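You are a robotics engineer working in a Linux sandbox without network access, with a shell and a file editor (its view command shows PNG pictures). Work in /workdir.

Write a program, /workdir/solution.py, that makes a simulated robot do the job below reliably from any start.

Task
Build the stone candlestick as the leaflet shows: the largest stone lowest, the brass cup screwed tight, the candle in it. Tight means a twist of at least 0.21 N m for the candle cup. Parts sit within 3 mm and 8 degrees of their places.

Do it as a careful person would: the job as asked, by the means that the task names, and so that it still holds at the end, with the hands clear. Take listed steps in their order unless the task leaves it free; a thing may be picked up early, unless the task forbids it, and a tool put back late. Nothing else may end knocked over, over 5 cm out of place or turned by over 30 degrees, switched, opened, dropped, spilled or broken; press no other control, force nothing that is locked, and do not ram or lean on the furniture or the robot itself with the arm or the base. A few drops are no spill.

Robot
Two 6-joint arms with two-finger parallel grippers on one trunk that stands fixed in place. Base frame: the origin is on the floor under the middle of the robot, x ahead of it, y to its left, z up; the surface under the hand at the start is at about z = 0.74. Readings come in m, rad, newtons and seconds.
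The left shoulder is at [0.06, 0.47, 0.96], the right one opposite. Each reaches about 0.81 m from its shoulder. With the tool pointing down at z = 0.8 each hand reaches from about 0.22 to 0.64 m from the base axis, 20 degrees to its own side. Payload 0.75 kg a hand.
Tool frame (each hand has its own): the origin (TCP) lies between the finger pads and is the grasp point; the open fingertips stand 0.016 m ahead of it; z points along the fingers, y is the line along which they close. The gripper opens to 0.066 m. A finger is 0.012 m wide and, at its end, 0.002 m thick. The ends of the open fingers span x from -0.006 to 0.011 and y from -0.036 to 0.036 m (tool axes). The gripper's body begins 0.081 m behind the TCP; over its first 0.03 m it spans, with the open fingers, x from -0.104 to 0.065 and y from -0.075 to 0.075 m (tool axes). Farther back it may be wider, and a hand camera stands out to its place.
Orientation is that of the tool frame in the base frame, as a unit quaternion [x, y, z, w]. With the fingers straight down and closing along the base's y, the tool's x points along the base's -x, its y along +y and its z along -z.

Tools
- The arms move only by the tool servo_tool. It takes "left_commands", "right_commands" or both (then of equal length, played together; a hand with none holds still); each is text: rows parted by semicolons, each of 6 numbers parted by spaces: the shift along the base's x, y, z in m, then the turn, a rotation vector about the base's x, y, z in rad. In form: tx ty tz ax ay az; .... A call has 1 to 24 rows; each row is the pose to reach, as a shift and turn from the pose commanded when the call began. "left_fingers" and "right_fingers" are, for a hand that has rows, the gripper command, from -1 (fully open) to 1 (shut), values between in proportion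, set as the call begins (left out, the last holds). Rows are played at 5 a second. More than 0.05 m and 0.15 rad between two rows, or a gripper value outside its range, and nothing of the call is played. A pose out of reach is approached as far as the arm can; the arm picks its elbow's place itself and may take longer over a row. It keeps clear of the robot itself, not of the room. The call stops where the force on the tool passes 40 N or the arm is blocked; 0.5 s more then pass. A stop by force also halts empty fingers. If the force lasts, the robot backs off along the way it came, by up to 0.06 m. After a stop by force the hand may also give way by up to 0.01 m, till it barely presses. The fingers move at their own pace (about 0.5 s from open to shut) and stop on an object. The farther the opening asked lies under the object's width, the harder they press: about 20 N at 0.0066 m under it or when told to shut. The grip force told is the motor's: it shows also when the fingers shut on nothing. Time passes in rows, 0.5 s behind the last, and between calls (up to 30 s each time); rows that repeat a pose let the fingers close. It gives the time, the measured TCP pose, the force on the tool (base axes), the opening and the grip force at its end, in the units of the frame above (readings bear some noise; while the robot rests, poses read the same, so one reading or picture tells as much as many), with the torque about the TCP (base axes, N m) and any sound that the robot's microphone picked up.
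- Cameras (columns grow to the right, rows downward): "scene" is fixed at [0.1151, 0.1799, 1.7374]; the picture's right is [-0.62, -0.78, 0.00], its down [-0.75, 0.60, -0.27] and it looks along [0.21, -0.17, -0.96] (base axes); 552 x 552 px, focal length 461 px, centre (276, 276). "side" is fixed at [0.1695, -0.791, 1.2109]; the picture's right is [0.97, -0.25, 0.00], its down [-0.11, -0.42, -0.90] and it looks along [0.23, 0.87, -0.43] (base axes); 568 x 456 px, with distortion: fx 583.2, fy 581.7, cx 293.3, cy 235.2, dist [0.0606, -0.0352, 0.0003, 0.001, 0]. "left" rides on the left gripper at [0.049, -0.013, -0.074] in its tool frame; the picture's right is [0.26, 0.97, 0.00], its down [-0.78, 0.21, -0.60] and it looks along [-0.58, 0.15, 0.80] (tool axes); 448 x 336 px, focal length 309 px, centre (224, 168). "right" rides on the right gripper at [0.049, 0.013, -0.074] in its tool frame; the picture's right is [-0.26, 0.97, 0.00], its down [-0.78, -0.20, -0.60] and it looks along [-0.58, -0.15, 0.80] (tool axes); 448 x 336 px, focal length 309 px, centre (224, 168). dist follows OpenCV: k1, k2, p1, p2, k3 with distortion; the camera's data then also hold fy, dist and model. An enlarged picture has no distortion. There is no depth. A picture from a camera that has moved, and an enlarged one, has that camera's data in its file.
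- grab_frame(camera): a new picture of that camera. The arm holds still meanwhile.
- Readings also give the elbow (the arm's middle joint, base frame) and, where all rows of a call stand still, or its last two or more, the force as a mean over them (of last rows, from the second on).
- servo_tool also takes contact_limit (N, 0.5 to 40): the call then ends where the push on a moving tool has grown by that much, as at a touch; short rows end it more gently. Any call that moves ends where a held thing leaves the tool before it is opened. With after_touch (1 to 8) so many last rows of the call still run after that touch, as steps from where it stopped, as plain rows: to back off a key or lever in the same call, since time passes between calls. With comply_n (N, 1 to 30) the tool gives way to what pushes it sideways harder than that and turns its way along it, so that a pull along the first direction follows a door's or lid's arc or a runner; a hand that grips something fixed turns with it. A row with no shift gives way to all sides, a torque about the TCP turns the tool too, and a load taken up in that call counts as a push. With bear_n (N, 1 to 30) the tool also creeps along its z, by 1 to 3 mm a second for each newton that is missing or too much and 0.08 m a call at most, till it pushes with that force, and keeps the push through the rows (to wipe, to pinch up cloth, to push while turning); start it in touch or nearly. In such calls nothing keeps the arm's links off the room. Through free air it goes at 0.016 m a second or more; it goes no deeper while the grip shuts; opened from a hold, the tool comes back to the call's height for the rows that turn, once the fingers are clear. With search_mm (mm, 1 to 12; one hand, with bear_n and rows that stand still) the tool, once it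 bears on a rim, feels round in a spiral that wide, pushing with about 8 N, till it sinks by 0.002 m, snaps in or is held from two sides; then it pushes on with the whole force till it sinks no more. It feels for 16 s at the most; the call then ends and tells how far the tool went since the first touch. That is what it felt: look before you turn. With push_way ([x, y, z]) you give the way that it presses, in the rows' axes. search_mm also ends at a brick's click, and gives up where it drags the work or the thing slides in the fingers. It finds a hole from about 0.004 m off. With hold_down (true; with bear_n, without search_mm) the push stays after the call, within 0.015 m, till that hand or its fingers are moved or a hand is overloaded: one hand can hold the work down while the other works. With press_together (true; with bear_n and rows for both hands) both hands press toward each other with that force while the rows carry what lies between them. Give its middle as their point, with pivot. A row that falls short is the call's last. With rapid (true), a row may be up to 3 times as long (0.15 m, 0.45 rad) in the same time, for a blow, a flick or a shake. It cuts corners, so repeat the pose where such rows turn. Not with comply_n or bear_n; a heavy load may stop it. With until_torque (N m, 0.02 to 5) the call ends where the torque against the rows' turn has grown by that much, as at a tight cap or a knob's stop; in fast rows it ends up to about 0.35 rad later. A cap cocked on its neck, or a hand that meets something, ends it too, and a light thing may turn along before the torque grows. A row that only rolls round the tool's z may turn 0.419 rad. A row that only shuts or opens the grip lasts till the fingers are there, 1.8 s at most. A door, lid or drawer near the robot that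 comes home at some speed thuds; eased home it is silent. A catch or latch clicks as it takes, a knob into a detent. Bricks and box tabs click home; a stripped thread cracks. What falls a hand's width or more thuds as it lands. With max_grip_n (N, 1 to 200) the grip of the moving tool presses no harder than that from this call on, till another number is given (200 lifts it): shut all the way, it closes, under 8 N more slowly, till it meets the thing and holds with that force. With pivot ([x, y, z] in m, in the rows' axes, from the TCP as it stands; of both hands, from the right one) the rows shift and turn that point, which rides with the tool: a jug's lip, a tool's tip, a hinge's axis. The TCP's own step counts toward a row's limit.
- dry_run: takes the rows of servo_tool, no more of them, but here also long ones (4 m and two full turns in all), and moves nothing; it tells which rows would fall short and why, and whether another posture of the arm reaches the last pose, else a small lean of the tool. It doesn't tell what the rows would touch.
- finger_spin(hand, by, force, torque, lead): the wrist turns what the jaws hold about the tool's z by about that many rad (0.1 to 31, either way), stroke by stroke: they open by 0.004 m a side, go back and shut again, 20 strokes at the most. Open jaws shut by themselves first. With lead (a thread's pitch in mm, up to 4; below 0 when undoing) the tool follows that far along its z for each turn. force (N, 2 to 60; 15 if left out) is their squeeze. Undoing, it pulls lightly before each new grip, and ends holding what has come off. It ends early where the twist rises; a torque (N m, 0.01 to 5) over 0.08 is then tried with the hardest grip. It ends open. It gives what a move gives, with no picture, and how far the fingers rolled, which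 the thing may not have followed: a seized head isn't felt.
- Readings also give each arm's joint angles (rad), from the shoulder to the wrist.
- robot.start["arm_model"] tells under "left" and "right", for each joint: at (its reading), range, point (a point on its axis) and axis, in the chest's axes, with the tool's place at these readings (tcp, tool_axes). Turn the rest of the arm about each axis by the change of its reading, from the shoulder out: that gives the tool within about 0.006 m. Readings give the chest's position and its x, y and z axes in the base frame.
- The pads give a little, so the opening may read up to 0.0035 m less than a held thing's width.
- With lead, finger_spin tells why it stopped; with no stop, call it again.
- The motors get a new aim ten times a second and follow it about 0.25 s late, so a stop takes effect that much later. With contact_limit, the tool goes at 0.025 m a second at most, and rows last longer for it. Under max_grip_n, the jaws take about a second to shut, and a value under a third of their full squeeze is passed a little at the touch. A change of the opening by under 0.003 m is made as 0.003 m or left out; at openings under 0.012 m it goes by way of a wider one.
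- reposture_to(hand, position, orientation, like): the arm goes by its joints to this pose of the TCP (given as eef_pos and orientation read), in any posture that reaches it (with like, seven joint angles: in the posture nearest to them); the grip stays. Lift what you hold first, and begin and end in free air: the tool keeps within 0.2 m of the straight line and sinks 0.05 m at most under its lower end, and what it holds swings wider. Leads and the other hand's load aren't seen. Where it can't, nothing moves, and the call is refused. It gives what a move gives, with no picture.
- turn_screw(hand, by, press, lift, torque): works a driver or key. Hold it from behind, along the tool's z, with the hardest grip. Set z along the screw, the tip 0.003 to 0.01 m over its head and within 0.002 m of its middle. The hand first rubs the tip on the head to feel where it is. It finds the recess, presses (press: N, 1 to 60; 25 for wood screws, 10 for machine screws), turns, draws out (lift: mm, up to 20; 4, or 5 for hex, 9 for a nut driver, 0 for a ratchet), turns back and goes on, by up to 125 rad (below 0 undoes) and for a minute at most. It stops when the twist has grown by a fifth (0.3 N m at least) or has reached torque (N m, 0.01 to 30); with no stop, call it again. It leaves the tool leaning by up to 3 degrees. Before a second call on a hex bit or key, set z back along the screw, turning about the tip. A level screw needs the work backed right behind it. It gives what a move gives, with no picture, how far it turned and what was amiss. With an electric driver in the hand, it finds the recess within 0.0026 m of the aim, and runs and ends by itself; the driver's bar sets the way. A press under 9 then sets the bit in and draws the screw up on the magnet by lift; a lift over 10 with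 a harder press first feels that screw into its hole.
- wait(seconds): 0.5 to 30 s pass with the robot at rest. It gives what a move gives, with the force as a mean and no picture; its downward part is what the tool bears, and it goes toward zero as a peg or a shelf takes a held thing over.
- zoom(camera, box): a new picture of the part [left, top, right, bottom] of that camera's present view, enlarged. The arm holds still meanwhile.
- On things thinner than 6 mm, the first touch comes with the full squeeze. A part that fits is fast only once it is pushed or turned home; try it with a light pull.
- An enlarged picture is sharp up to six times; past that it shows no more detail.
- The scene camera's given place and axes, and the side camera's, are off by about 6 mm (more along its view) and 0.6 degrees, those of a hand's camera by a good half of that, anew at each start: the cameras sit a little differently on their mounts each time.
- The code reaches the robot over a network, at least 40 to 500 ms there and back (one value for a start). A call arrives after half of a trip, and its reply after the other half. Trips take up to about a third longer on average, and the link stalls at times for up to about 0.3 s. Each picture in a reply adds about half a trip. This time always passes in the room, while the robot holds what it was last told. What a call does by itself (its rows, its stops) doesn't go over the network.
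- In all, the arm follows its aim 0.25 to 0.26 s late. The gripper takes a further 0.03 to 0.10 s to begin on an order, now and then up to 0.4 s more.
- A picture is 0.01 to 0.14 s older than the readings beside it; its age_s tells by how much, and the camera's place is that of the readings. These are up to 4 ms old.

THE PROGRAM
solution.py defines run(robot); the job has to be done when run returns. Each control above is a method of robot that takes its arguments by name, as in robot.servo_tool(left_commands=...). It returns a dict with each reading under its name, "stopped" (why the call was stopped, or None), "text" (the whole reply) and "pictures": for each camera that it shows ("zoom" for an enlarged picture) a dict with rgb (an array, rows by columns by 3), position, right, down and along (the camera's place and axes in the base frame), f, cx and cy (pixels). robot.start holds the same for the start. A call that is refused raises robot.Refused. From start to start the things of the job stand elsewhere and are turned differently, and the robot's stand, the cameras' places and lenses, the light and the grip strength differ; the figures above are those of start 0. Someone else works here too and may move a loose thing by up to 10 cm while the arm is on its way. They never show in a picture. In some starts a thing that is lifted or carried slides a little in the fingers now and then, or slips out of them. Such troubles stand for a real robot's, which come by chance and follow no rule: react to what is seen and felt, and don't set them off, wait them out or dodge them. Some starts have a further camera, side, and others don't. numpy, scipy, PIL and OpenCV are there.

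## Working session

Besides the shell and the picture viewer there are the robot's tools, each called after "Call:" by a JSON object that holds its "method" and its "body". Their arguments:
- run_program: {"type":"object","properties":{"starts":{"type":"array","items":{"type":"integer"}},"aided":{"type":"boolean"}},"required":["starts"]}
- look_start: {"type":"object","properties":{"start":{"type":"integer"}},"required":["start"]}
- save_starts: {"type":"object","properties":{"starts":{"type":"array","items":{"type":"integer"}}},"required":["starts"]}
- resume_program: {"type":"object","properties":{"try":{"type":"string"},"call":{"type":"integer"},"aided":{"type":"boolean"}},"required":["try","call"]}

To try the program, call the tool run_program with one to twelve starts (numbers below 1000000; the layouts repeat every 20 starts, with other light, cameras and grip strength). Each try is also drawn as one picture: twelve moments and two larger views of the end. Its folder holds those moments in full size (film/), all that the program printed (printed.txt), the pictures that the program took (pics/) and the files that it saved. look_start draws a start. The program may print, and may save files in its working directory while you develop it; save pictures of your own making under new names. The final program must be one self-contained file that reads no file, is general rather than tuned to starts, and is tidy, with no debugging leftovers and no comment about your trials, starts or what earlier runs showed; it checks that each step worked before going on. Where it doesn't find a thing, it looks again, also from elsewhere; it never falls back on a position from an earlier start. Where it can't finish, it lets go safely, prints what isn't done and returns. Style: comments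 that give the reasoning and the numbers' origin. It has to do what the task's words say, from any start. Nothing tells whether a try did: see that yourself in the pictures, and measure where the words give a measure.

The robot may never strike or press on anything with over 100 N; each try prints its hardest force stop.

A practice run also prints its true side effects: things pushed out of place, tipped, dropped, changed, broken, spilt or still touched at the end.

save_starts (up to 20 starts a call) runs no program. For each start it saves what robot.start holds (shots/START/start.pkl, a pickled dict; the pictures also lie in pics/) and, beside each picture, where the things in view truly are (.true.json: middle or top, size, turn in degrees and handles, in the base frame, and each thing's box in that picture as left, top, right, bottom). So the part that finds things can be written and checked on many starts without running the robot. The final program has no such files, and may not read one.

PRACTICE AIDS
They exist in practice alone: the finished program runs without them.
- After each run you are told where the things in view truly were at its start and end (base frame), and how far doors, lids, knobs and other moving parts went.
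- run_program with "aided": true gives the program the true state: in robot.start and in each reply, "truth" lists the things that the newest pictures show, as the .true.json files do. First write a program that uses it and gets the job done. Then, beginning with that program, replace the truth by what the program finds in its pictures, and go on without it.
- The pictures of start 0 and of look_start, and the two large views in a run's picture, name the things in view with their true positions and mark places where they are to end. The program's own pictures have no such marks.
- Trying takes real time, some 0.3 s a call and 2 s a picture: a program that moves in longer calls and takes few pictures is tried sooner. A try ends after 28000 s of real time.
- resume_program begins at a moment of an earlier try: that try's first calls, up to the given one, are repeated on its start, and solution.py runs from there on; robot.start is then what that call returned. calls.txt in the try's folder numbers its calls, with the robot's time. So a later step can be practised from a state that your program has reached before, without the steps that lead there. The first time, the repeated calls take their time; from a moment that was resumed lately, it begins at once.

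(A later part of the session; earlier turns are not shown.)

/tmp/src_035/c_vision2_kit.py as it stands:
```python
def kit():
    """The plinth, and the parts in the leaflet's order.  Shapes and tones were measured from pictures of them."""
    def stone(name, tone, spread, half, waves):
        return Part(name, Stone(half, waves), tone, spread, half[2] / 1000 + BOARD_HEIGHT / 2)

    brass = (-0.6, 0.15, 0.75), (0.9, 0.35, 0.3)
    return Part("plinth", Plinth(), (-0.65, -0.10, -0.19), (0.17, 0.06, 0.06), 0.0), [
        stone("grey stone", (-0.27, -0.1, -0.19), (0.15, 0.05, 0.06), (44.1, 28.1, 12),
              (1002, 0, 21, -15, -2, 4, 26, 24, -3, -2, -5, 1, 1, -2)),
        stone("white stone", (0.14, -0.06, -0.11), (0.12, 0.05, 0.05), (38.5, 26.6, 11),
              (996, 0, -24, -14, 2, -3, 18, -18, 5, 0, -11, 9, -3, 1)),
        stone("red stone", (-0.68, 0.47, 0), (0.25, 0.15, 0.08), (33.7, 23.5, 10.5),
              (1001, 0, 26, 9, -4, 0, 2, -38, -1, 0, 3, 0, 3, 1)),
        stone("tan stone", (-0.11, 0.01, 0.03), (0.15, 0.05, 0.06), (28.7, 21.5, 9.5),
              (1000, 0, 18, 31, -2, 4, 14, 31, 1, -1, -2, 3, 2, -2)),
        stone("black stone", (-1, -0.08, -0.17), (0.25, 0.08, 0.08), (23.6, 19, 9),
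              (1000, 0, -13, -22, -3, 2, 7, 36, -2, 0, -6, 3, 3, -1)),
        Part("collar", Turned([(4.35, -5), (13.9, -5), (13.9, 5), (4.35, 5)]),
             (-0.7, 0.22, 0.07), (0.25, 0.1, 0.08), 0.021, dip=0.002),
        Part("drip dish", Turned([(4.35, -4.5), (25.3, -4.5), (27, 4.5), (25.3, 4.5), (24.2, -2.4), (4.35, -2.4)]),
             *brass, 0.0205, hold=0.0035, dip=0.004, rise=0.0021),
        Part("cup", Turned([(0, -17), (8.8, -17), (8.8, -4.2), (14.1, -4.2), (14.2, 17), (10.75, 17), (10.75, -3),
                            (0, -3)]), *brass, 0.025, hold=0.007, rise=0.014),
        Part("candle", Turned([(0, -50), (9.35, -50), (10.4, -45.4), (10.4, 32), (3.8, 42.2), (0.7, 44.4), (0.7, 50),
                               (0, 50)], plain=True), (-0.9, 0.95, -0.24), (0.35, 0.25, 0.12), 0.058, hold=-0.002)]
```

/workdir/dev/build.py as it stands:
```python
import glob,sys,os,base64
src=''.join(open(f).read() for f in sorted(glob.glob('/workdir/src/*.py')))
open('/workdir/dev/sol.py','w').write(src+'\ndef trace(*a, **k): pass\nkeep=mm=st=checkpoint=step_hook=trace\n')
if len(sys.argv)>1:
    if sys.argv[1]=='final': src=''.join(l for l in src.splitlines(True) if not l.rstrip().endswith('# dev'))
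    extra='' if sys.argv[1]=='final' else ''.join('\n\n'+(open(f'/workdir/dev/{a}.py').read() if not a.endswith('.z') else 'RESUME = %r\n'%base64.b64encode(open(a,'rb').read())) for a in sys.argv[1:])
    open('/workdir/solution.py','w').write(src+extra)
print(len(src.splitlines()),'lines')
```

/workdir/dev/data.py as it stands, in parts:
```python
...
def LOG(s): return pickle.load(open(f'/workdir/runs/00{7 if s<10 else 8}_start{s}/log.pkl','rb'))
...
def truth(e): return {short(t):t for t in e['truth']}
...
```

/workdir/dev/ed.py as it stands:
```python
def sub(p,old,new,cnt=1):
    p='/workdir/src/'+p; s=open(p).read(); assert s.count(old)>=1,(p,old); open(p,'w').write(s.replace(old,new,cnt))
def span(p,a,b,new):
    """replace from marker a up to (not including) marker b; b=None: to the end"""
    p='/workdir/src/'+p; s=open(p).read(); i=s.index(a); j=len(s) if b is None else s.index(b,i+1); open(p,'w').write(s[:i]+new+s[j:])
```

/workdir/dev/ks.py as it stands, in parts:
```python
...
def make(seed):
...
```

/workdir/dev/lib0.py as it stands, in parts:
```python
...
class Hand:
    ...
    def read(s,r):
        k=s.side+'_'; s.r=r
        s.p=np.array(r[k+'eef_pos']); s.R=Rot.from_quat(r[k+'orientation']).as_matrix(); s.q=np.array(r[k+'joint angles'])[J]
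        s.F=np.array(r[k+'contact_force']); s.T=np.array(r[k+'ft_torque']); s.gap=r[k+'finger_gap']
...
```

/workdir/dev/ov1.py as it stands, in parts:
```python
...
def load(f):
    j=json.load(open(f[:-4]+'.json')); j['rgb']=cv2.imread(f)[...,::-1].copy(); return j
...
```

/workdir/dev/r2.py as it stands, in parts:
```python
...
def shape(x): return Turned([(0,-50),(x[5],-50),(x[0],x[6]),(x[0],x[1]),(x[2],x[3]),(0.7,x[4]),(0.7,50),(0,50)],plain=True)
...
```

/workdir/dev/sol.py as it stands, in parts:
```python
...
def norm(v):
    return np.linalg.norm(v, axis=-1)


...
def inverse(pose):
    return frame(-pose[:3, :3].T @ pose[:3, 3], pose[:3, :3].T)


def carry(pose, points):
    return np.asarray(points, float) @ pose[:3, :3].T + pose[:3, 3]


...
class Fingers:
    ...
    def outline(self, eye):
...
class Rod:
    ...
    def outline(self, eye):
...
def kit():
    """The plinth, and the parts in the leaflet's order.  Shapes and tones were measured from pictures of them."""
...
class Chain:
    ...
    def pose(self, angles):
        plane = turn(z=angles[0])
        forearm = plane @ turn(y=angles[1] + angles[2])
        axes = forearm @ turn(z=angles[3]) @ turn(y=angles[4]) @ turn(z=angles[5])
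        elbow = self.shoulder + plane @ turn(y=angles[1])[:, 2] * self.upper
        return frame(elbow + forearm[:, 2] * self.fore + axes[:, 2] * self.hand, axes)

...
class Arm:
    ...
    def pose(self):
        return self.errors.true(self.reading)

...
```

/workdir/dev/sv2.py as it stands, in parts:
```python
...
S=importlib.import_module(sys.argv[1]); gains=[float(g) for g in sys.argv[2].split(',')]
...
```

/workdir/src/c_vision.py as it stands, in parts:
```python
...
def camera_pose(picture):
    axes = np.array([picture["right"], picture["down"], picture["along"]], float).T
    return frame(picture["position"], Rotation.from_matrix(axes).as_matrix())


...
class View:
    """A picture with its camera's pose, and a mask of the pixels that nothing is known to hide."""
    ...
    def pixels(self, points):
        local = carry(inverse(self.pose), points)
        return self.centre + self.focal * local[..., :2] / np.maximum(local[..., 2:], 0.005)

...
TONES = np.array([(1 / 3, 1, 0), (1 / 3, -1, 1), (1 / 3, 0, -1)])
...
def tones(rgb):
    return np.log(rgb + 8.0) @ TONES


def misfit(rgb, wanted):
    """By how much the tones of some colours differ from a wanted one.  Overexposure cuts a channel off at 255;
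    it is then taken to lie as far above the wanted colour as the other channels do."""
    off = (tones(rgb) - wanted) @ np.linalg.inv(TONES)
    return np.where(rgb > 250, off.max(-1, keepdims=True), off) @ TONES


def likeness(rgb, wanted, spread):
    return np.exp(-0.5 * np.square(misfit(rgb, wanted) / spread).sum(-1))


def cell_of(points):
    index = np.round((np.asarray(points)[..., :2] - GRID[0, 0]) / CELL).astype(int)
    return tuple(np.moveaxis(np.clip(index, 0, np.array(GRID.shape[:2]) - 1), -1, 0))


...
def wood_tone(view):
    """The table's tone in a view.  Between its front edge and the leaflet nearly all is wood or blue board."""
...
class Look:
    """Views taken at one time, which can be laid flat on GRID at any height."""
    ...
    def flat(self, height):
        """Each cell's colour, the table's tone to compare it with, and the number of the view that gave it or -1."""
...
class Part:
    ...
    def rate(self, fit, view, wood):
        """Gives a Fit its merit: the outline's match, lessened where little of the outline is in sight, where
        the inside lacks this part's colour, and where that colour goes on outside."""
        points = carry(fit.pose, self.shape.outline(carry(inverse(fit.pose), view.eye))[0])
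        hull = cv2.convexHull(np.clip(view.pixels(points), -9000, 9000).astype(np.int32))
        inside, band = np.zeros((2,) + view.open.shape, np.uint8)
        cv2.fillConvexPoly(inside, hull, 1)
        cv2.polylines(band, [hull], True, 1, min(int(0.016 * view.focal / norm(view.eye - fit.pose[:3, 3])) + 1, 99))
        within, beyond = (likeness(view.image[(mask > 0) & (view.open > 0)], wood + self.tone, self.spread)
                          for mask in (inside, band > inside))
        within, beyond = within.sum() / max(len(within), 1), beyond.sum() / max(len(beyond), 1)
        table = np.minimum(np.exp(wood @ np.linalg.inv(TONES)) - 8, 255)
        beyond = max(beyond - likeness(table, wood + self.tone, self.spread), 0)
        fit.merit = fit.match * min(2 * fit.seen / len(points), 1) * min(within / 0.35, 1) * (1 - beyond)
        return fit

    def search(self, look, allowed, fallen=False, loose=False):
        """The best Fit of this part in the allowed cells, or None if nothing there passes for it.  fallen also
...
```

View /tmp/a.png

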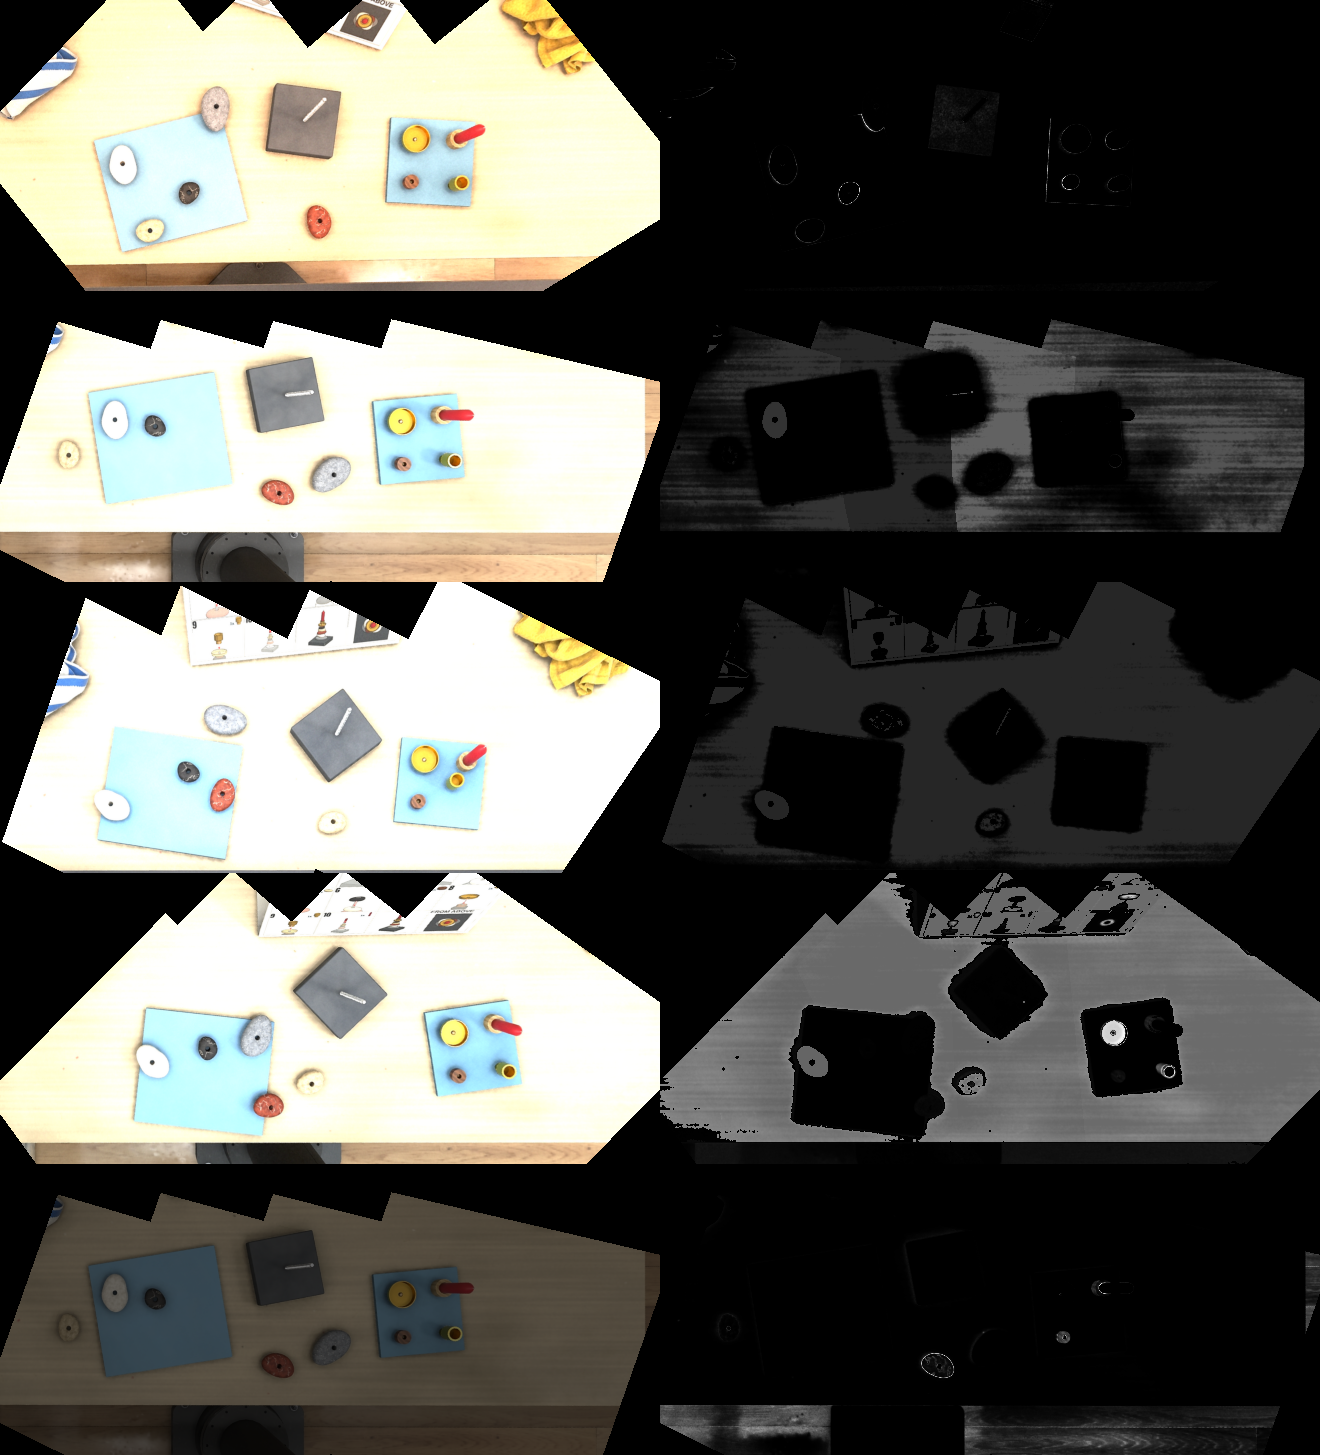

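```bash
cd /workdir && python3 - <<'E'
import sys; sys.path.insert(0,'dev')
from ed import *
span('c_vision.py','def misfit(','def likeness(','''def misfit(rgb, wanted):
    """By how much the tones of some colours differ from a wanted one.  Overexposure cuts a channel off at 255.
    It is then taken to exceed the wanted colour as much as the others do, up to the 0.5 that light can make.
    Where all three are cut off, the colour may be any brighter one."""
    off, cut = (tones(rgb) - wanted) @ np.linalg.inv(TONES), rgb > 250
    level = np.clip(off.max(-1, keepdims=True), np.where(cut.all(-1, keepdims=True), 0, -np.inf), 0.5)
    return np.where(cut, np.maximum(off, level), off) @ TONES


''')
E
python3 dev/build.py; cat > dev/sv4.py <<'E'
import sys,time,importlib
from data import *
import sol as S
R={}
for s in range(20):
    T=[e for e in LOG(s) if e.get('tag') in('tile','scene')]; tr=truth(T[0])
    look=S.Look([S.View(e['pic'],S.camera_pose(e['pic'])) for e in T[1:]]); pl,parts=S.kit()
    for p in [pl]+parts:
        k=p.name.replace(' stone','').replace('drip ','')
        fit=p.search(look,S.norm(S.GRID-tr[k]['centre'][:2])<0.04)
        if fit is None: print(s,k,'none'); continue
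        col,woods,src=look.flat(S.TABLE+.02); c=S.cell_of(fit.pose[:3,3]); view,wood=look.views[src[c]],woods[c]
        pts=S.carry(fit.pose,p.shape.outline(S.carry(S.inverse(fit.pose),view.eye))[0]); m=np.zeros(view.open.shape,np.uint8); cv2.fillConvexPoly(m,cv2.convexHull(view.pixels(pts).astype(np.int32)),1)
        rgb=view.image[m>0]; R.setdefault(k,[]).append([fit.match,fit.merit,S.likeness(rgb,wood+p.tone,p.spread).mean(),*np.median(S.misfit(rgb,wood+p.tone),0)])
for k,v in R.items():
    v=np.array(v); print(k,'match',np.sort(v[:,0])[[0,1,10]],'merit',np.sort(v[:,1])[[0,1,10]],'within',np.sort(v[:,2])[[0,1,10]],'off',v[:,3:].mean(0),v[:,3:].std(0))
E
(python3 dev/sv4.py > /tmp/o1.txt 2>&1 &) ; python3 dev/sv2.py sol 0,280,310; cat /tmp/o1.txt
```

```text
1977 lines
0.0 12  tan: e16
gain 0.0 bad 1 49s
280.0 1  cup:NONE
280.0 2 no plinth
gain 280.0 bad 11 40s
310.0 1  cup:NONE
310.0 2 no plinth
310.0 11  cup:NONE
gain 310.0 bad 12 48s
5 cup none
plinth match [0.78 0.81 0.94] merit [0.78 0.81 0.94] within [0.5  0.73 0.81] off [-0.02 -0.   -0.  ] [0.03 0.   0.  ]
grey match [0.79 0.79 0.9 ] merit [0.78 0.79 0.89] within [0.68 0.68 0.73] off [-0.03  0.    0.  ] [0.03 0.   0.  ]
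white match [0.92 0.92 0.95] merit [0.92 0.92 0.95] within [0.65 0.66 0.75] off [ 0.03 -0.   -0.  ] [0.02 0.   0.  ]
red match [0.93 0.94 0.96] merit [0.93 0.94 0.96] within [0.52 0.61 0.67] off [-0.03  0.01  0.  ] [0.03 0.01 0.01]
tan match [0.66 0.68 0.77] merit [0.66 0.68 0.77] within [0.6  0.69 0.74] off [0.01 0.   0.  ] [0.03 0.   0.01]
black match [0.91 0.92 0.96] merit [0.91 0.92 0.96] within [0.53 0.6  0.62] off [-0.02  0.01  0.01] [0.02 0.   0.  ]
collar match [0.87 0.92 0.95] merit [0.59 0.76 0.95] within [0.22 0.31 0.48] off [ 0.03 -0.04 -0.05] [0.07 0.01 0.02]
dish match [0.64 0.65 0.74] merit [0.64 0.65 0.74] within [0.53 0.66 0.73] off [ 0.28 -0.01 -0.05] [0.14 0.01 0.03]
cup match [0.82 0.87 0.91] merit [0.6  0.72 0.85] within [0.23 0.27 0.35] off [-0.16 -0.08 -0.22] [0.15 0.05 0.05]
candle match [0.82 0.83 0.89] merit [0.82 0.83 0.89] within [0.5  0.5  0.54] off [-0.   -0.03 -0.01] [0.04 0.04 0.02]
```

```bash
cd /workdir && python3 - <<'E'
import sys; sys.path.insert(0,'dev')
from ed import *
sub('c_vision2_kit.py','(-0.7, 0.22, 0.07), (0.25, 0.1, 0.08)','(-0.7, 0.2, 0.04), (0.28, 0.1, 0.08)')
sub('c_vision.py','min(within / 0.35, 1)','min(within / 0.3, 1)')
E
python3 dev/build.py; cat > dev/expo2.py <<'E'
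import sys,glob,json,cv2,numpy as np
sys.path.insert(0,'dev'); import sol as S
seen={}
for d in sorted(glob.glob('runs/*_start*'))+sorted(glob.glob('shots/*')):
    n=int(d.split('start')[-1].split('/')[-1])
    if n in seen: continue
    try:
        r={}
        for c in ('scene','left','right'):
            j=json.load(open(f'{d}/pics/000_{c}.json')); j['rgb']=cv2.imread(f'{d}/pics/000_{c}.png')[...,::-1].copy()
            g=j['rgb'].astype(np.float32).mean(-1)
            gr=lambda s: np.hypot(*np.gradient(cv2.GaussianBlur(g,(0,0),s)))
            a,b=gr(0.6),gr(3); m=b>np.percentile(b,97)
            w=S.wood_tone(S.View(j,S.camera_pose(j)))
            r[c]=(np.percentile(a[m],95)/np.percentile(b[m],95),w[1]+w[2],np.exp(w[0]))
        seen[n]=r
    except Exception as e: pass
print(len(seen))
for c in ('scene','left','right'):
    for i,name in enumerate(('sharp','cast','bright')):
        o=sorted(seen,key=lambda n:seen[n][c][i]); f=lambda n:(n,round(float(seen[n][c][i]),2))
        print(c,name,[f(n) for n in o[:4]],f(o[len(o)//2])[1],[f(n) for n in o[-4:]])
E
python3 dev/expo2.py
```

```text
1977 lines
176
scene sharp [(233, 3.41), (100, 3.43), (5001, 3.47), (33, 3.49)] 4.11 [(109, 4.91), (6, 4.95), (224, 5.01), (76, 5.07)]
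scene cast [(1002, 0.07), (63, 0.15), (232, 0.15), (5016, 0.16)] 0.26 [(1016, 0.36), (129, 0.4), (56, 0.41), (2, 0.47)]
scene bright [(1017, 147.26), (700017, 156.27), (16, 157.49), (10, 158.68)] 184.39 [(25, 220.41), (0, 220.69), (5000, 224.34), (206, 242.39)]
left sharp [(58, 2.36), (238, 2.39), (109, 2.45), (103, 2.48)] 3.27 [(4, 4.07), (700017, 4.11), (124, 4.14), (45, 4.33)]
left cast [(202, 0.11), (700000, 0.15), (0, 0.15), (5001, 0.16)] 0.27 [(28, 0.37), (5010, 0.39), (1006, 0.42), (57, 0.47)]
left bright [(201, 73.39), (114, 117.06), (221, 146.05), (5, 148.06)] 177.39 [(117, 209.43), (232, 211.57), (700018, 221.21), (203, 260.95)]
right sharp [(1010, 2.47), (1012, 2.48), (5, 2.49), (211, 2.5)] 3.36 [(700007, 4.33), (103, 4.33), (127, 4.39), (27, 4.55)]
right cast [(239, 0.0), (229, 0.01), (1000, 0.14), (10, 0.16)] 0.27 [(33, 0.4), (118, 0.4), (700004, 0.45), (231, 0.47)]
right bright [(29, 145.4), (21, 148.62), (121, 152.17), (224, 152.68)] 177.39 [(56, 203.74), (700009, 205.0), (5017, 205.12), (5006, 206.83)]
```

```bash
cd /workdir && cat > dev/x13.py <<'E'
# simulated exposure faults, by start number
import os
FAULT = {212: ('right', 300), 213: ('right', 310), 214: ('scene', 300), 215: ('left', 320), 216: ('right', 65), 217: ('scene', 65), 218: ('right', 285)}.get(int(os.getcwd().split('start')[-1]))
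_note, _get = Spy.note, Spy.__getattr__
GAIN = []
def spoil(r, camera):
    for k, p in (r.get('pictures') or {}).items():
        if FAULT and (k == FAULT[0] or k == 'zoom' and camera == FAULT[0]):
            if not GAIN: GAIN.append(FAULT[1] / (np.exp(wood_tone(View(p, camera_pose(p)))[0]) - 8))
            p['rgb'] = np.clip(np.asarray(p['rgb']) * GAIN[0], 0, 255).astype(np.uint8)
def getter(s, k):
    f = _get(s, k)
    def g(**a):
        r = f(**a); spoil(r, a.get('camera')); return r
    return g
Spy.__getattr__ = getter
_run = run
def run(robot):
    spoil(robot.start, None); _run(robot)
E
grep -n "getcwd" dev/*.py | head -3; python3 dev/build.py hook x13 && python3 -c "import ast;ast.parse(open('solution.py').read())"
```

```text
dev/x12.py:4:    rng = np.random.default_rng(int(os.getcwd().split('start')[-1]) if 'start' in os.getcwd() and os.getcwd().split('start')[-1].isdigit() else int(time.time()))
dev/x13.py:3:FAULT = {212: ('right', 300), 213: ('right', 310), 214: ('scene', 300), 215: ('left', 320), 216: ('right', 65), 217: ('scene', 65), 218: ('right', 285)}.get(int(os.getcwd().split('start')[-1]))
dev/x6.py:3:    N = int(os.getcwd().split('start')[-1]); rng = np.random.default_rng(N); job.look_round(); job.prepare(); checkpoint(job)
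1977 lines
```

Call:
{"method": "run_program", "body": {"starts": [203,1002,239,229,231,212,213,214,215,216,217,218], "aided": true}}

```text
start 203: the program ran to its end; ended at 1452 s after 759 calls; force stops 0; side effects: none; picture: runs/040_start203/film.png
truly, at the start (base frame, m): slate plinth middle [0.476, -0.011, 0.816], turned 1.0 degrees; drilled stone middle [0.477, 0.128, 0.76], turned 108.0 degrees; drilled stone middle [0.363, 0.384, 0.757], turned 95.0 degrees; drilled stone middle [0.534, 0.228, 0.758], turned 14.0 degrees; drilled stone middle [0.333, 0.039, 0.749], turned 50.0 degrees; drilled stone middle [0.455, 0.259, 0.757], turned -16.0 degrees; wooden collar middle [0.38, -0.222, 0.761], turned 88.0 degrees; drip dish middle [0.465, -0.231, 0.76], turned 88.0 degrees; candle middle [0.466, -0.316, 0.798], turned 88.0 degrees; candle cup middle [0.37, -0.273, 0.765], turned -114.0 degrees; fittings board middle [0.423, -0.269, 0.752], turned -92.0 degrees; stone board middle [0.443, 0.249, 0.744], turned -88.0 degrees
truly, at the end (base frame, m): slate plinth middle [0.368, -0.043, 0.816], turned 20.0 degrees; drilled stone middle [0.367, -0.04, 0.78], turned 143.0 degrees; drilled stone middle [0.368, -0.044, 0.803], turned 116.0 degrees; drilled stone middle [0.37, -0.044, 0.824], turned -59.0 degrees; drilled stone middle [0.368, -0.043, 0.844], turned 54.0 degrees; drilled stone middle [0.367, -0.044, 0.863], turned -60.0 degrees; wooden collar middle [0.368, -0.044, 0.877], turned 94.0 degrees; drip dish middle [0.369, -0.044, 0.886], turned 108.0 degrees; candle middle [0.368, -0.043, 0.948], turned 112.0 degrees; candle cup middle [0.368, -0.043, 0.901], turned -114.0 degrees
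At the grey stone: the plinth was moved while the arm was gauged.
[]
done 759 2514

start 1002: the program ran to its end; ended at 1385 s after 778 calls; force stops 0; side effects: none; picture: runs/040_start1002/film.png
truly, at the start (base frame, m): slate plinth middle [0.497, 0.041, 0.816], turned -98.0 degrees; drilled stone middle [0.523, 0.215, 0.76], turned 178.0 degrees; drilled stone middle [0.416, 0.4, 0.759], turned 6.0 degrees; drilled stone middle [0.299, 0.01, 0.75], turned -170.0 degrees; drilled stone middle [0.286, 0.347, 0.757], turned -69.0 degrees; drilled stone middle [0.36, 0.27, 0.757], turned 143.0 degrees; wooden collar middle [0.374, -0.17, 0.761], turned 86.0 degrees; drip dish middle [0.458, -0.18, 0.76], turned 86.0 degrees; candle middle [0.457, -0.265, 0.798], turned 86.0 degrees; candle cup middle [0.368, -0.259, 0.765], turned 86.0 degrees; fittings board middle [0.415, -0.218, 0.752], turned -94.0 degrees; stone board middle [0.386, 0.305, 0.744], turned -77.0 degrees
truly, at the end (base frame, m): slate plinth middle [0.372, -0.035, 0.816], turned -92.0 degrees; drilled stone middle [0.372, -0.033, 0.78], turned 99.0 degrees; drilled stone middle [0.371, -0.036, 0.803], turned 121.0 degrees; drilled stone middle [0.372, -0.037, 0.824], turned -125.0 degrees; drilled stone middle [0.372, -0.036, 0.844], turned -57.0 degrees; drilled stone middle [0.372, -0.035, 0.863], turned 120.0 degrees; wooden collar middle [0.372, -0.035, 0.877], turned 124.0 degrees; drip dish middle [0.373, -0.035, 0.886], turned 106.0 degrees; candle middle [0.372, -0.035, 0.948], turned 115.0 degrees; candle cup middle [0.372, -0.035, 0.901], turned 70.0 degrees
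At the tan stone: the tan stone slipped out of the fingers.
At the tan stone: the tan stone slipped out of the fingers.
[]
done 778 2354

start 239: the program ran to its end; ended at 1482 s after 724 calls; force stops 0; side effects: none; picture: runs/040_start239/film.png
truly, at the start (base frame, m): slate plinth middle [0.506, -0.116, 0.816], turned 57.0 degrees; drilled stone middle [0.327, -0.103, 0.752], turned -45.0 degrees; drilled stone middle [0.353, 0.308, 0.759], turned -23.0 degrees; drilled stone middle [0.347, 0.002, 0.75], turned -175.0 degrees; drilled stone middle [0.484, 0.033, 0.749], turned -19.0 degrees; drilled stone middle [0.414, 0.226, 0.757], turned 81.0 degrees; wooden collar middle [0.352, -0.271, 0.761], turned 94.0 degrees; drip dish middle [0.437, -0.27, 0.76], turned 94.0 degrees; candle middle [0.448, -0.354, 0.798], turned 94.0 degrees; candle cup middle [0.378, -0.323, 0.765], turned -50.0 degrees; fittings board middle [0.4, -0.313, 0.752], turned -86.0 degrees; stone board middle [0.41, 0.215, 0.744], turned -90.0 degrees
truly, at the end (base frame, m): slate plinth middle [0.384, -0.047, 0.816], turned 56.0 degrees; drilled stone middle [0.382, -0.047, 0.78], turned -179.0 degrees; drilled stone middle [0.385, -0.047, 0.803], turned 121.0 degrees; drilled stone middle [0.385, -0.049, 0.824], turned -128.0 degrees; drilled stone middle [0.385, -0.048, 0.844], turned -58.0 degrees; drilled stone middle [0.385, -0.047, 0.863], turned 121.0 degrees; wooden collar middle [0.385, -0.047, 0.877], turned 132.0 degrees; drip dish middle [0.385, -0.047, 0.886], turned 105.0 degrees; candle middle [0.385, -0.047, 0.948], turned 120.0 degrees; candle cup middle [0.384, -0.047, 0.901], turned -58.0 degrees; fittings board middle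 [0.397, -0.314, 0.752], turned -87.0 degrees
[]
done 724 2382

start 229: the program ran to its end; ended at 1671 s after 883 calls; force stops 0; side effects: none; picture: runs/040_start229/film.png
truly, at the start (base frame, m): slate plinth middle [0.498, 0.006, 0.816], turned 33.0 degrees; drilled stone middle [0.321, 0.068, 0.752], turned 133.0 degrees; drilled stone middle [0.468, 0.409, 0.759], turned -16.0 degrees; drilled stone middle [0.297, -0.049, 0.75], turned -116.0 degrees; drilled stone middle [0.432, 0.176, 0.752], turned -70.0 degrees; drilled stone middle [0.419, 0.332, 0.757], turned -120.0 degrees; wooden collar middle [0.373, -0.165, 0.761], turned 92.0 degrees; drip dish middle [0.459, -0.167, 0.76], turned 92.0 degrees; candle middle [0.467, -0.251, 0.798], turned 92.0 degrees; candle cup middle [0.377, -0.255, 0.765], turned 92.0 degrees; stone board middle [0.404, 0.333, 0.744], turned -99.0 degrees; fittings board middle [0.42, -0.208, 0.752], turned -88.0 degrees
truly, at the end (base frame, m): slate plinth middle [0.349, 0.065, 0.816], turned 75.0 degrees; drilled stone middle [0.347, 0.067, 0.78], turned 177.0 degrees; drilled stone middle [0.349, 0.065, 0.803], turned -55.0 degrees; drilled stone middle [0.35, 0.063, 0.824], turned -119.0 degrees; drilled stone middle [0.35, 0.065, 0.844], turned -55.0 degrees; drilled stone middle [0.35, 0.066, 0.863], turned 123.0 degrees; wooden collar middle [0.349, 0.066, 0.877], turned 67.0 degrees; drip dish middle [0.349, 0.065, 0.886], turned 103.0 degrees; candle middle [0.349, 0.065, 0.948], turned 90.0 degrees; candle cup middle [0.349, 0.065, 0.901], turned 18.0 degrees; stone board middle [0.404, 0.333, 0.744], turned -99.0 degrees
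At the grey stone: the plinth was moved while the arm was gauged.
At the grey stone: the plinth was moved while the arm was gauged.
At the grey stone: the plinth was moved while the arm was gauged.
[]
done 883 2908

start 231: the program ran to its end; ended at 1161 s after 638 calls; force stops 0; side effects: none; picture: runs/040_start231/film.png
truly, at the start (base frame, m): slate plinth middle [0.372, -0.114, 0.816], turned -12.0 degrees; drilled stone middle [0.498, 0.045, 0.753], turned -169.0 degrees; drilled stone middle [0.369, 0.359, 0.751], turned -96.0 degrees; drilled stone middle [0.351, 0.058, 0.758], turned -15.0 degrees; drilled stone middle [0.493, 0.231, 0.749], turned 112.0 degrees; drilled stone middle [0.395, 0.157, 0.757], turned -94.0 degrees; wooden collar middle [0.317, -0.281, 0.761], turned 91.0 degrees; drip dish middle [0.402, -0.285, 0.76], turned 91.0 degrees; candle middle [0.408, -0.37, 0.798], turned 91.0 degrees; candle cup middle [0.363, -0.344, 0.765], turned -99.0 degrees; stone board middle [0.355, 0.173, 0.744], turned -78.0 degrees; fittings board middle [0.362, -0.325, 0.752], turned -89.0 degrees
truly, at the end (base frame, m): slate plinth middle [0.348, -0.068, 0.816], turned -14.0 degrees; drilled stone middle [0.348, -0.065, 0.78], turned 96.0 degrees; drilled stone middle [0.348, -0.066, 0.803], turned -62.0 degrees; drilled stone middle [0.349, -0.068, 0.824], turned -61.0 degrees; drilled stone middle [0.348, -0.068, 0.844], turned 31.0 degrees; drilled stone middle [0.346, -0.068, 0.863], turned -62.0 degrees; wooden collar middle [0.348, -0.068, 0.877], turned 97.0 degrees; drip dish middle [0.347, -0.068, 0.886], turned 109.0 degrees; candle middle [0.347, -0.068, 0.948], turned 133.0 degrees; candle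 cup middle [0.348, -0.068, 0.901], turned -74.0 degrees; fittings board middle [0.36, -0.325, 0.752], turned -90.0 degrees
[]
done 638 2086

start 212: the program ran to its end; ended at 1390 s after 662 calls; force stops 0; side effects: none; picture: runs/040_start212/film.png
truly, at the start (base frame, m): slate plinth middle [0.447, -0.111, 0.816], turned -99.0 degrees; drilled stone middle [0.522, 0.084, 0.757], turned -79.0 degrees; drilled stone middle [0.427, 0.281, 0.759], turned -1.0 degrees; drilled stone middle [0.298, 0.305, 0.758], turned -28.0 degrees; drilled stone middle [0.412, 0.402, 0.749], turned -39.0 degrees; drilled stone middle [0.353, 0.196, 0.757], turned -91.0 degrees; wooden collar middle [0.375, -0.268, 0.761], turned 83.0 degrees; drip dish middle [0.459, -0.283, 0.76], turned 83.0 degrees; candle middle [0.454, -0.368, 0.798], turned 83.0 degrees; candle cup middle [0.377, -0.346, 0.765], turned -147.0 degrees; stone board middle [0.385, 0.191, 0.744], turned -84.0 degrees; fittings board middle [0.415, -0.318, 0.752], turned -97.0 degrees; leaflet middle [0.719, -0.016, 0.873], turned -78.0 degrees
truly, at the end (base frame, m): slate plinth middle [0.385, -0.04, 0.816], turned -100.0 degrees; drilled stone middle [0.385, -0.041, 0.78], turned -57.0 degrees; drilled stone middle [0.385, -0.038, 0.803], turned -58.0 degrees; drilled stone middle [0.386, -0.038, 0.824], turned -7.0 degrees; drilled stone middle [0.385, -0.04, 0.844], turned 122.0 degrees; drilled stone middle [0.384, -0.039, 0.863], turned -67.0 degrees; wooden collar middle [0.385, -0.04, 0.877], turned 132.0 degrees; drip dish middle [0.385, -0.04, 0.886], turned 93.0 degrees; candle middle [0.385, -0.039, 0.948], turned 130.0 degrees; candle cup middle [0.385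, -0.04, 0.901], turned -155.0 degrees; fittings board middle [0.413, -0.319, 0.752], turned -97.0 degrees
[]
done 662 2222

start 213: the program ran to its end; ended at 1173 s after 656 calls; force stops 0; side effects: none; picture: runs/040_start213/film.png
truly, at the start (base frame, m): slate plinth middle [0.513, -0.047, 0.816], turned 48.0 degrees; drilled stone middle [0.558, 0.249, 0.759], turned -3.0 degrees; drilled stone middle [0.449, 0.366, 0.759], turned -112.0 degrees; drilled stone middle [0.344, 0.258, 0.758], turned -160.0 degrees; drilled stone middle [0.362, 0.116, 0.753], turned -135.0 degrees; drilled stone middle [0.47, 0.274, 0.757], turned -77.0 degrees; wooden collar middle [0.401, -0.226, 0.761], turned 100.0 degrees; drip dish middle [0.486, -0.216, 0.76], turned 100.0 degrees; candle middle [0.506, -0.298, 0.798], turned 100.0 degrees; candle cup middle [0.417, -0.315, 0.765], turned 100.0 degrees; stone board middle [0.439, 0.258, 0.744], turned -92.0 degrees; fittings board middle [0.454, -0.262, 0.752], turned -80.0 degrees
truly, at the end (base frame, m): slate plinth middle [0.376, -0.047, 0.816], turned 60.0 degrees; drilled stone middle [0.375, -0.048, 0.78], turned -81.0 degrees; drilled stone middle [0.376, -0.047, 0.803], turned 120.0 degrees; drilled stone middle [0.374, -0.046, 0.824], turned 122.0 degrees; drilled stone middle [0.376, -0.047, 0.844], turned -57.0 degrees; drilled stone middle [0.374, -0.048, 0.863], turned -58.0 degrees; wooden collar middle [0.376, -0.046, 0.877], turned 121.0 degrees; drip dish middle [0.376, -0.047, 0.886], turned 100.0 degrees; candle middle [0.376, -0.047, 0.948], turned 125.0 degrees; candle cup middle [0.376, -0.047, 0.901], turned 99.0 degrees
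[]
done 656 1978

start 214: the program ran to its end; ended at 994 s after 565 calls; force stops 0; side effects: none; picture: runs/040_start214/film.png
truly, at the start (base frame, m): slate plinth middle [0.485, 0.002, 0.816], turned 56.0 degrees; drilled stone middle [0.512, 0.167, 0.76], turned -110.0 degrees; drilled stone middle [0.47, 0.342, 0.759], turned -4.0 degrees; drilled stone middle [0.376, 0.161, 0.758], turned 174.0 degrees; drilled stone middle [0.321, 0.317, 0.757], turned -58.0 degrees; drilled stone middle [0.472, 0.256, 0.757], turned 17.0 degrees; wooden collar middle [0.421, -0.231, 0.761], turned 94.0 degrees; drip dish middle [0.506, -0.23, 0.76], turned 94.0 degrees; candle middle [0.517, -0.315, 0.798], turned 94.0 degrees; candle cup middle [0.442, -0.284, 0.765], turned 80.0 degrees; fittings board middle [0.469, -0.273, 0.752], turned -86.0 degrees; stone board middle [0.423, 0.254, 0.744], turned -87.0 degrees
truly, at the end (base frame, m): slate plinth middle [0.485, 0.002, 0.816], turned 56.0 degrees; drilled stone middle [0.486, 0.001, 0.78], turned -25.0 degrees; drilled stone middle [0.484, 0.003, 0.803], turned -47.0 degrees; drilled stone middle [0.486, 0.003, 0.824], turned -48.0 degrees; drilled stone middle [0.486, 0.002, 0.844], turned -47.0 degrees; drilled stone middle [0.484, 0.002, 0.863], turned -48.0 degrees; wooden collar middle [0.486, 0.002, 0.877], turned 161.0 degrees; drip dish middle [0.486, 0.002, 0.886], turned 163.0 degrees; candle middle [0.517, -0.315, 0.798], turned 94.0 degrees; candle cup middle [0.485, 0.002, 0.906], turned 157.0 degrees
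At the cup: the cup is not where it was.
At the cup: no hand reaches the cup to turn it.
At the cup: no hand reaches the cup to turn it.
At the cup: no hand reaches the cup to turn it.
At the cup: no hand reaches the cup to turn it.
At the cup: no hand reaches the cup to turn it.
At the cup: no hand reaches the cup to turn it.
At the cup: no hand reaches the cup to turn it.
At the cup: no hand reaches the cup to turn it.
['cup', 'candle']
done 565 1619

start 215: the program ran to its end; ended at 1310 s after 690 calls; force stops 0; side effects: none; picture: runs/040_start215/film.png
truly, at the start (base frame, m): slate plinth middle [0.474, -0.005, 0.816], turned 97.0 degrees; drilled stone middle [0.517, 0.137, 0.752], turned 116.0 degrees; drilled stone middle [0.392, 0.362, 0.757], turned 145.0 degrees; drilled stone middle [0.316, 0.023, 0.75], turned 0.0 degrees; drilled stone middle [0.292, 0.16, 0.757], turned -81.0 degrees; drilled stone middle [0.394, 0.223, 0.757], turned 11.0 degrees; wooden collar middle [0.317, -0.266, 0.761], turned 91.0 degrees; drip dish middle [0.402, -0.269, 0.76], turned 91.0 degrees; candle middle [0.409, -0.354, 0.798], turned 91.0 degrees; candle cup middle [0.319, -0.356, 0.765], turned 91.0 degrees; fittings board middle [0.363, -0.31, 0.752], turned -89.0 degrees; stone board middle [0.344, 0.227, 0.744], turned -93.0 degrees; leaflet middle [0.724, -0.045, 0.873], turned -81.0 degrees
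truly, at the end (base frame, m): slate plinth middle [0.344, -0.102, 0.816], turned 86.0 degrees; drilled stone middle [0.343, -0.099, 0.78], turned 116.0 degrees; drilled stone middle [0.344, -0.103, 0.803], turned 115.0 degrees; drilled stone middle [0.344, -0.1, 0.824], turned 51.0 degrees; drilled stone middle [0.343, -0.102, 0.844], turned 116.0 degrees; drilled stone middle [0.343, -0.103, 0.863], turned -65.0 degrees; wooden collar middle [0.344, -0.103, 0.877], turned 98.0 degrees; drip dish middle [0.344, -0.103, 0.886], turned 96.0 degrees; candle middle [0.344, -0.102, 0.948], turned 125.0 degrees; candle cup middle [0.344, -0.102, 0.901], turned 81.0 degrees; fittings board middle [0.361, -0.311, 0.752], turned -90.0 degrees
At the grey stone: the plinth was moved while the arm was gauged.
[]
done 690 2186

start 216: the program ran to its end; ended at 1333 s after 694 calls; force stops 0; side effects: none; picture: runs/040_start216/film.png
truly, at the start (base frame, m): slate plinth middle [0.526, 0.001, 0.816], turned 43.0 degrees; drilled stone middle [0.44, 0.168, 0.76], turned -25.0 degrees; drilled stone middle [0.389, 0.377, 0.759], turned 45.0 degrees; drilled stone middle [0.301, 0.144, 0.758], turned -95.0 degrees; drilled stone middle [0.344, 0.058, 0.749], turned -61.0 degrees; drilled stone middle [0.416, 0.266, 0.757], turned 8.0 degrees; wooden collar middle [0.361, -0.229, 0.761], turned 98.0 degrees; drip dish middle [0.446, -0.222, 0.76], turned 98.0 degrees; candle middle [0.463, -0.305, 0.798], turned 98.0 degrees; candle cup middle [0.374, -0.319, 0.765], turned 98.0 degrees; fittings board middle [0.412, -0.267, 0.752], turned -82.0 degrees; stone board middle [0.366, 0.272, 0.744], turned -96.0 degrees
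truly, at the end (base frame, m): slate plinth middle [0.381, -0.071, 0.816], turned 62.0 degrees; drilled stone middle [0.381, -0.072, 0.78], turned -59.0 degrees; drilled stone middle [0.38, -0.069, 0.803], turned -60.0 degrees; drilled stone middle [0.382, -0.072, 0.824], turned -106.0 degrees; drilled stone middle [0.381, -0.071, 0.844], turned -135.0 degrees; drilled stone middle [0.379, -0.071, 0.863], turned -62.0 degrees; wooden collar middle [0.38, -0.071, 0.877], turned 126.0 degrees; drip dish middle [0.381, -0.071, 0.886], turned 95.0 degrees; candle middle [0.381, -0.071, 0.948], turned 138.0 degrees; candle cup middle [0.381, -0.071, 0.901], turned 91.0 degrees
[]
done 694 2179

start 217: the program ran to its end; ended at 1522 s after 726 calls; force stops 0; side effects: none; picture: runs/040_start217/film.png
truly, at the start (base frame, m): slate plinth middle [0.495, -0.076, 0.816], turned 164.0 degrees; drilled stone middle [0.317, -0.151, 0.752], turned 117.0 degrees; drilled stone middle [0.468, 0.312, 0.759], turned 77.0 degrees; drilled stone middle [0.338, 0.027, 0.75], turned -79.0 degrees; drilled stone middle [0.51, 0.158, 0.755], turned 128.0 degrees; drilled stone middle [0.37, 0.192, 0.757], turned -177.0 degrees; wooden collar middle [0.35, -0.309, 0.761], turned 107.0 degrees; drip dish middle [0.433, -0.288, 0.76], turned 107.0 degrees; candle middle [0.463, -0.368, 0.798], turned 107.0 degrees; candle cup middle [0.396, -0.364, 0.765], turned 65.0 degrees; fittings board middle [0.407, -0.338, 0.752], turned -73.0 degrees; stone board middle [0.401, 0.221, 0.744], turned -110.0 degrees
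truly, at the end (base frame, m): slate plinth middle [0.368, -0.026, 0.816], turned 174.0 degrees; drilled stone middle [0.368, -0.024, 0.78], turned 98.0 degrees; drilled stone middle [0.368, -0.027, 0.803], turned 121.0 degrees; drilled stone middle [0.366, -0.026, 0.824], turned 122.0 degrees; drilled stone middle [0.367, -0.025, 0.844], turned 123.0 degrees; drilled stone middle [0.369, -0.026, 0.863], turned 122.0 degrees; wooden collar middle [0.368, -0.026, 0.877], turned 137.0 degrees; drip dish middle [0.368, -0.025, 0.886], turned 116.0 degrees; candle middle [0.368, -0.025, 0.948], turned 156.0 degrees; candle cup middle [0.368, -0.026, 0.901], turned 64.0 degrees; fittings board middle [0.403, -0.339, 0.752], turned -74.0 degrees
At the grey stone: the plinth was moved while the arm was gauged.
[]
done 726 2484

start 218: the program ran to its end; ended at 1376 s after 711 calls; force stops 0; side effects: none; picture: runs/040_start218/film.png
truly, at the start (base frame, m): slate plinth middle [0.449, -0.09, 0.816], turned -127.0 degrees; drilled stone middle [0.543, 0.138, 0.76], turned -10.0 degrees; drilled stone middle [0.392, 0.354, 0.757], turned -82.0 degrees; drilled stone middle [0.541, 0.268, 0.758], turned -22.0 degrees; drilled stone middle [0.325, 0.328, 0.757], turned 102.0 degrees; drilled stone middle [0.402, 0.265, 0.757], turned 126.0 degrees; wooden collar middle [0.361, -0.27, 0.761], turned 92.0 degrees; drip dish middle [0.446, -0.273, 0.76], turned 92.0 degrees; candle middle [0.454, -0.357, 0.798], turned 92.0 degrees; candle cup middle [0.382, -0.325, 0.765], turned 110.0 degrees; stone board middle [0.447, 0.224, 0.744], turned -81.0 degrees; fittings board middle [0.407, -0.314, 0.752], turned -88.0 degrees
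truly, at the end (base frame, m): slate plinth middle [0.392, -0.043, 0.816], turned -129.0 degrees; drilled stone middle [0.393, -0.044, 0.78], turned -35.0 degrees; drilled stone middle [0.393, -0.043, 0.803], turned -57.0 degrees; drilled stone middle [0.393, -0.043, 0.824], turned -57.0 degrees; drilled stone middle [0.393, -0.044, 0.844], turned -56.0 degrees; drilled stone middle [0.393, -0.043, 0.863], turned 123.0 degrees; wooden collar middle [0.393, -0.043, 0.877], turned 95.0 degrees; drip dish middle [0.393, -0.043, 0.886], turned 102.0 degrees; candle middle [0.393, -0.043, 0.948], turned 126.0 degrees; candle cup middle [0.392, -0.043, 0.901], turned 107.0 degrees; fittings board middle [0.401, -0.316, 0.752], turned -88.0 degrees
At the cup: the cup slipped out of the fingers.
[]
done 711 2291
```

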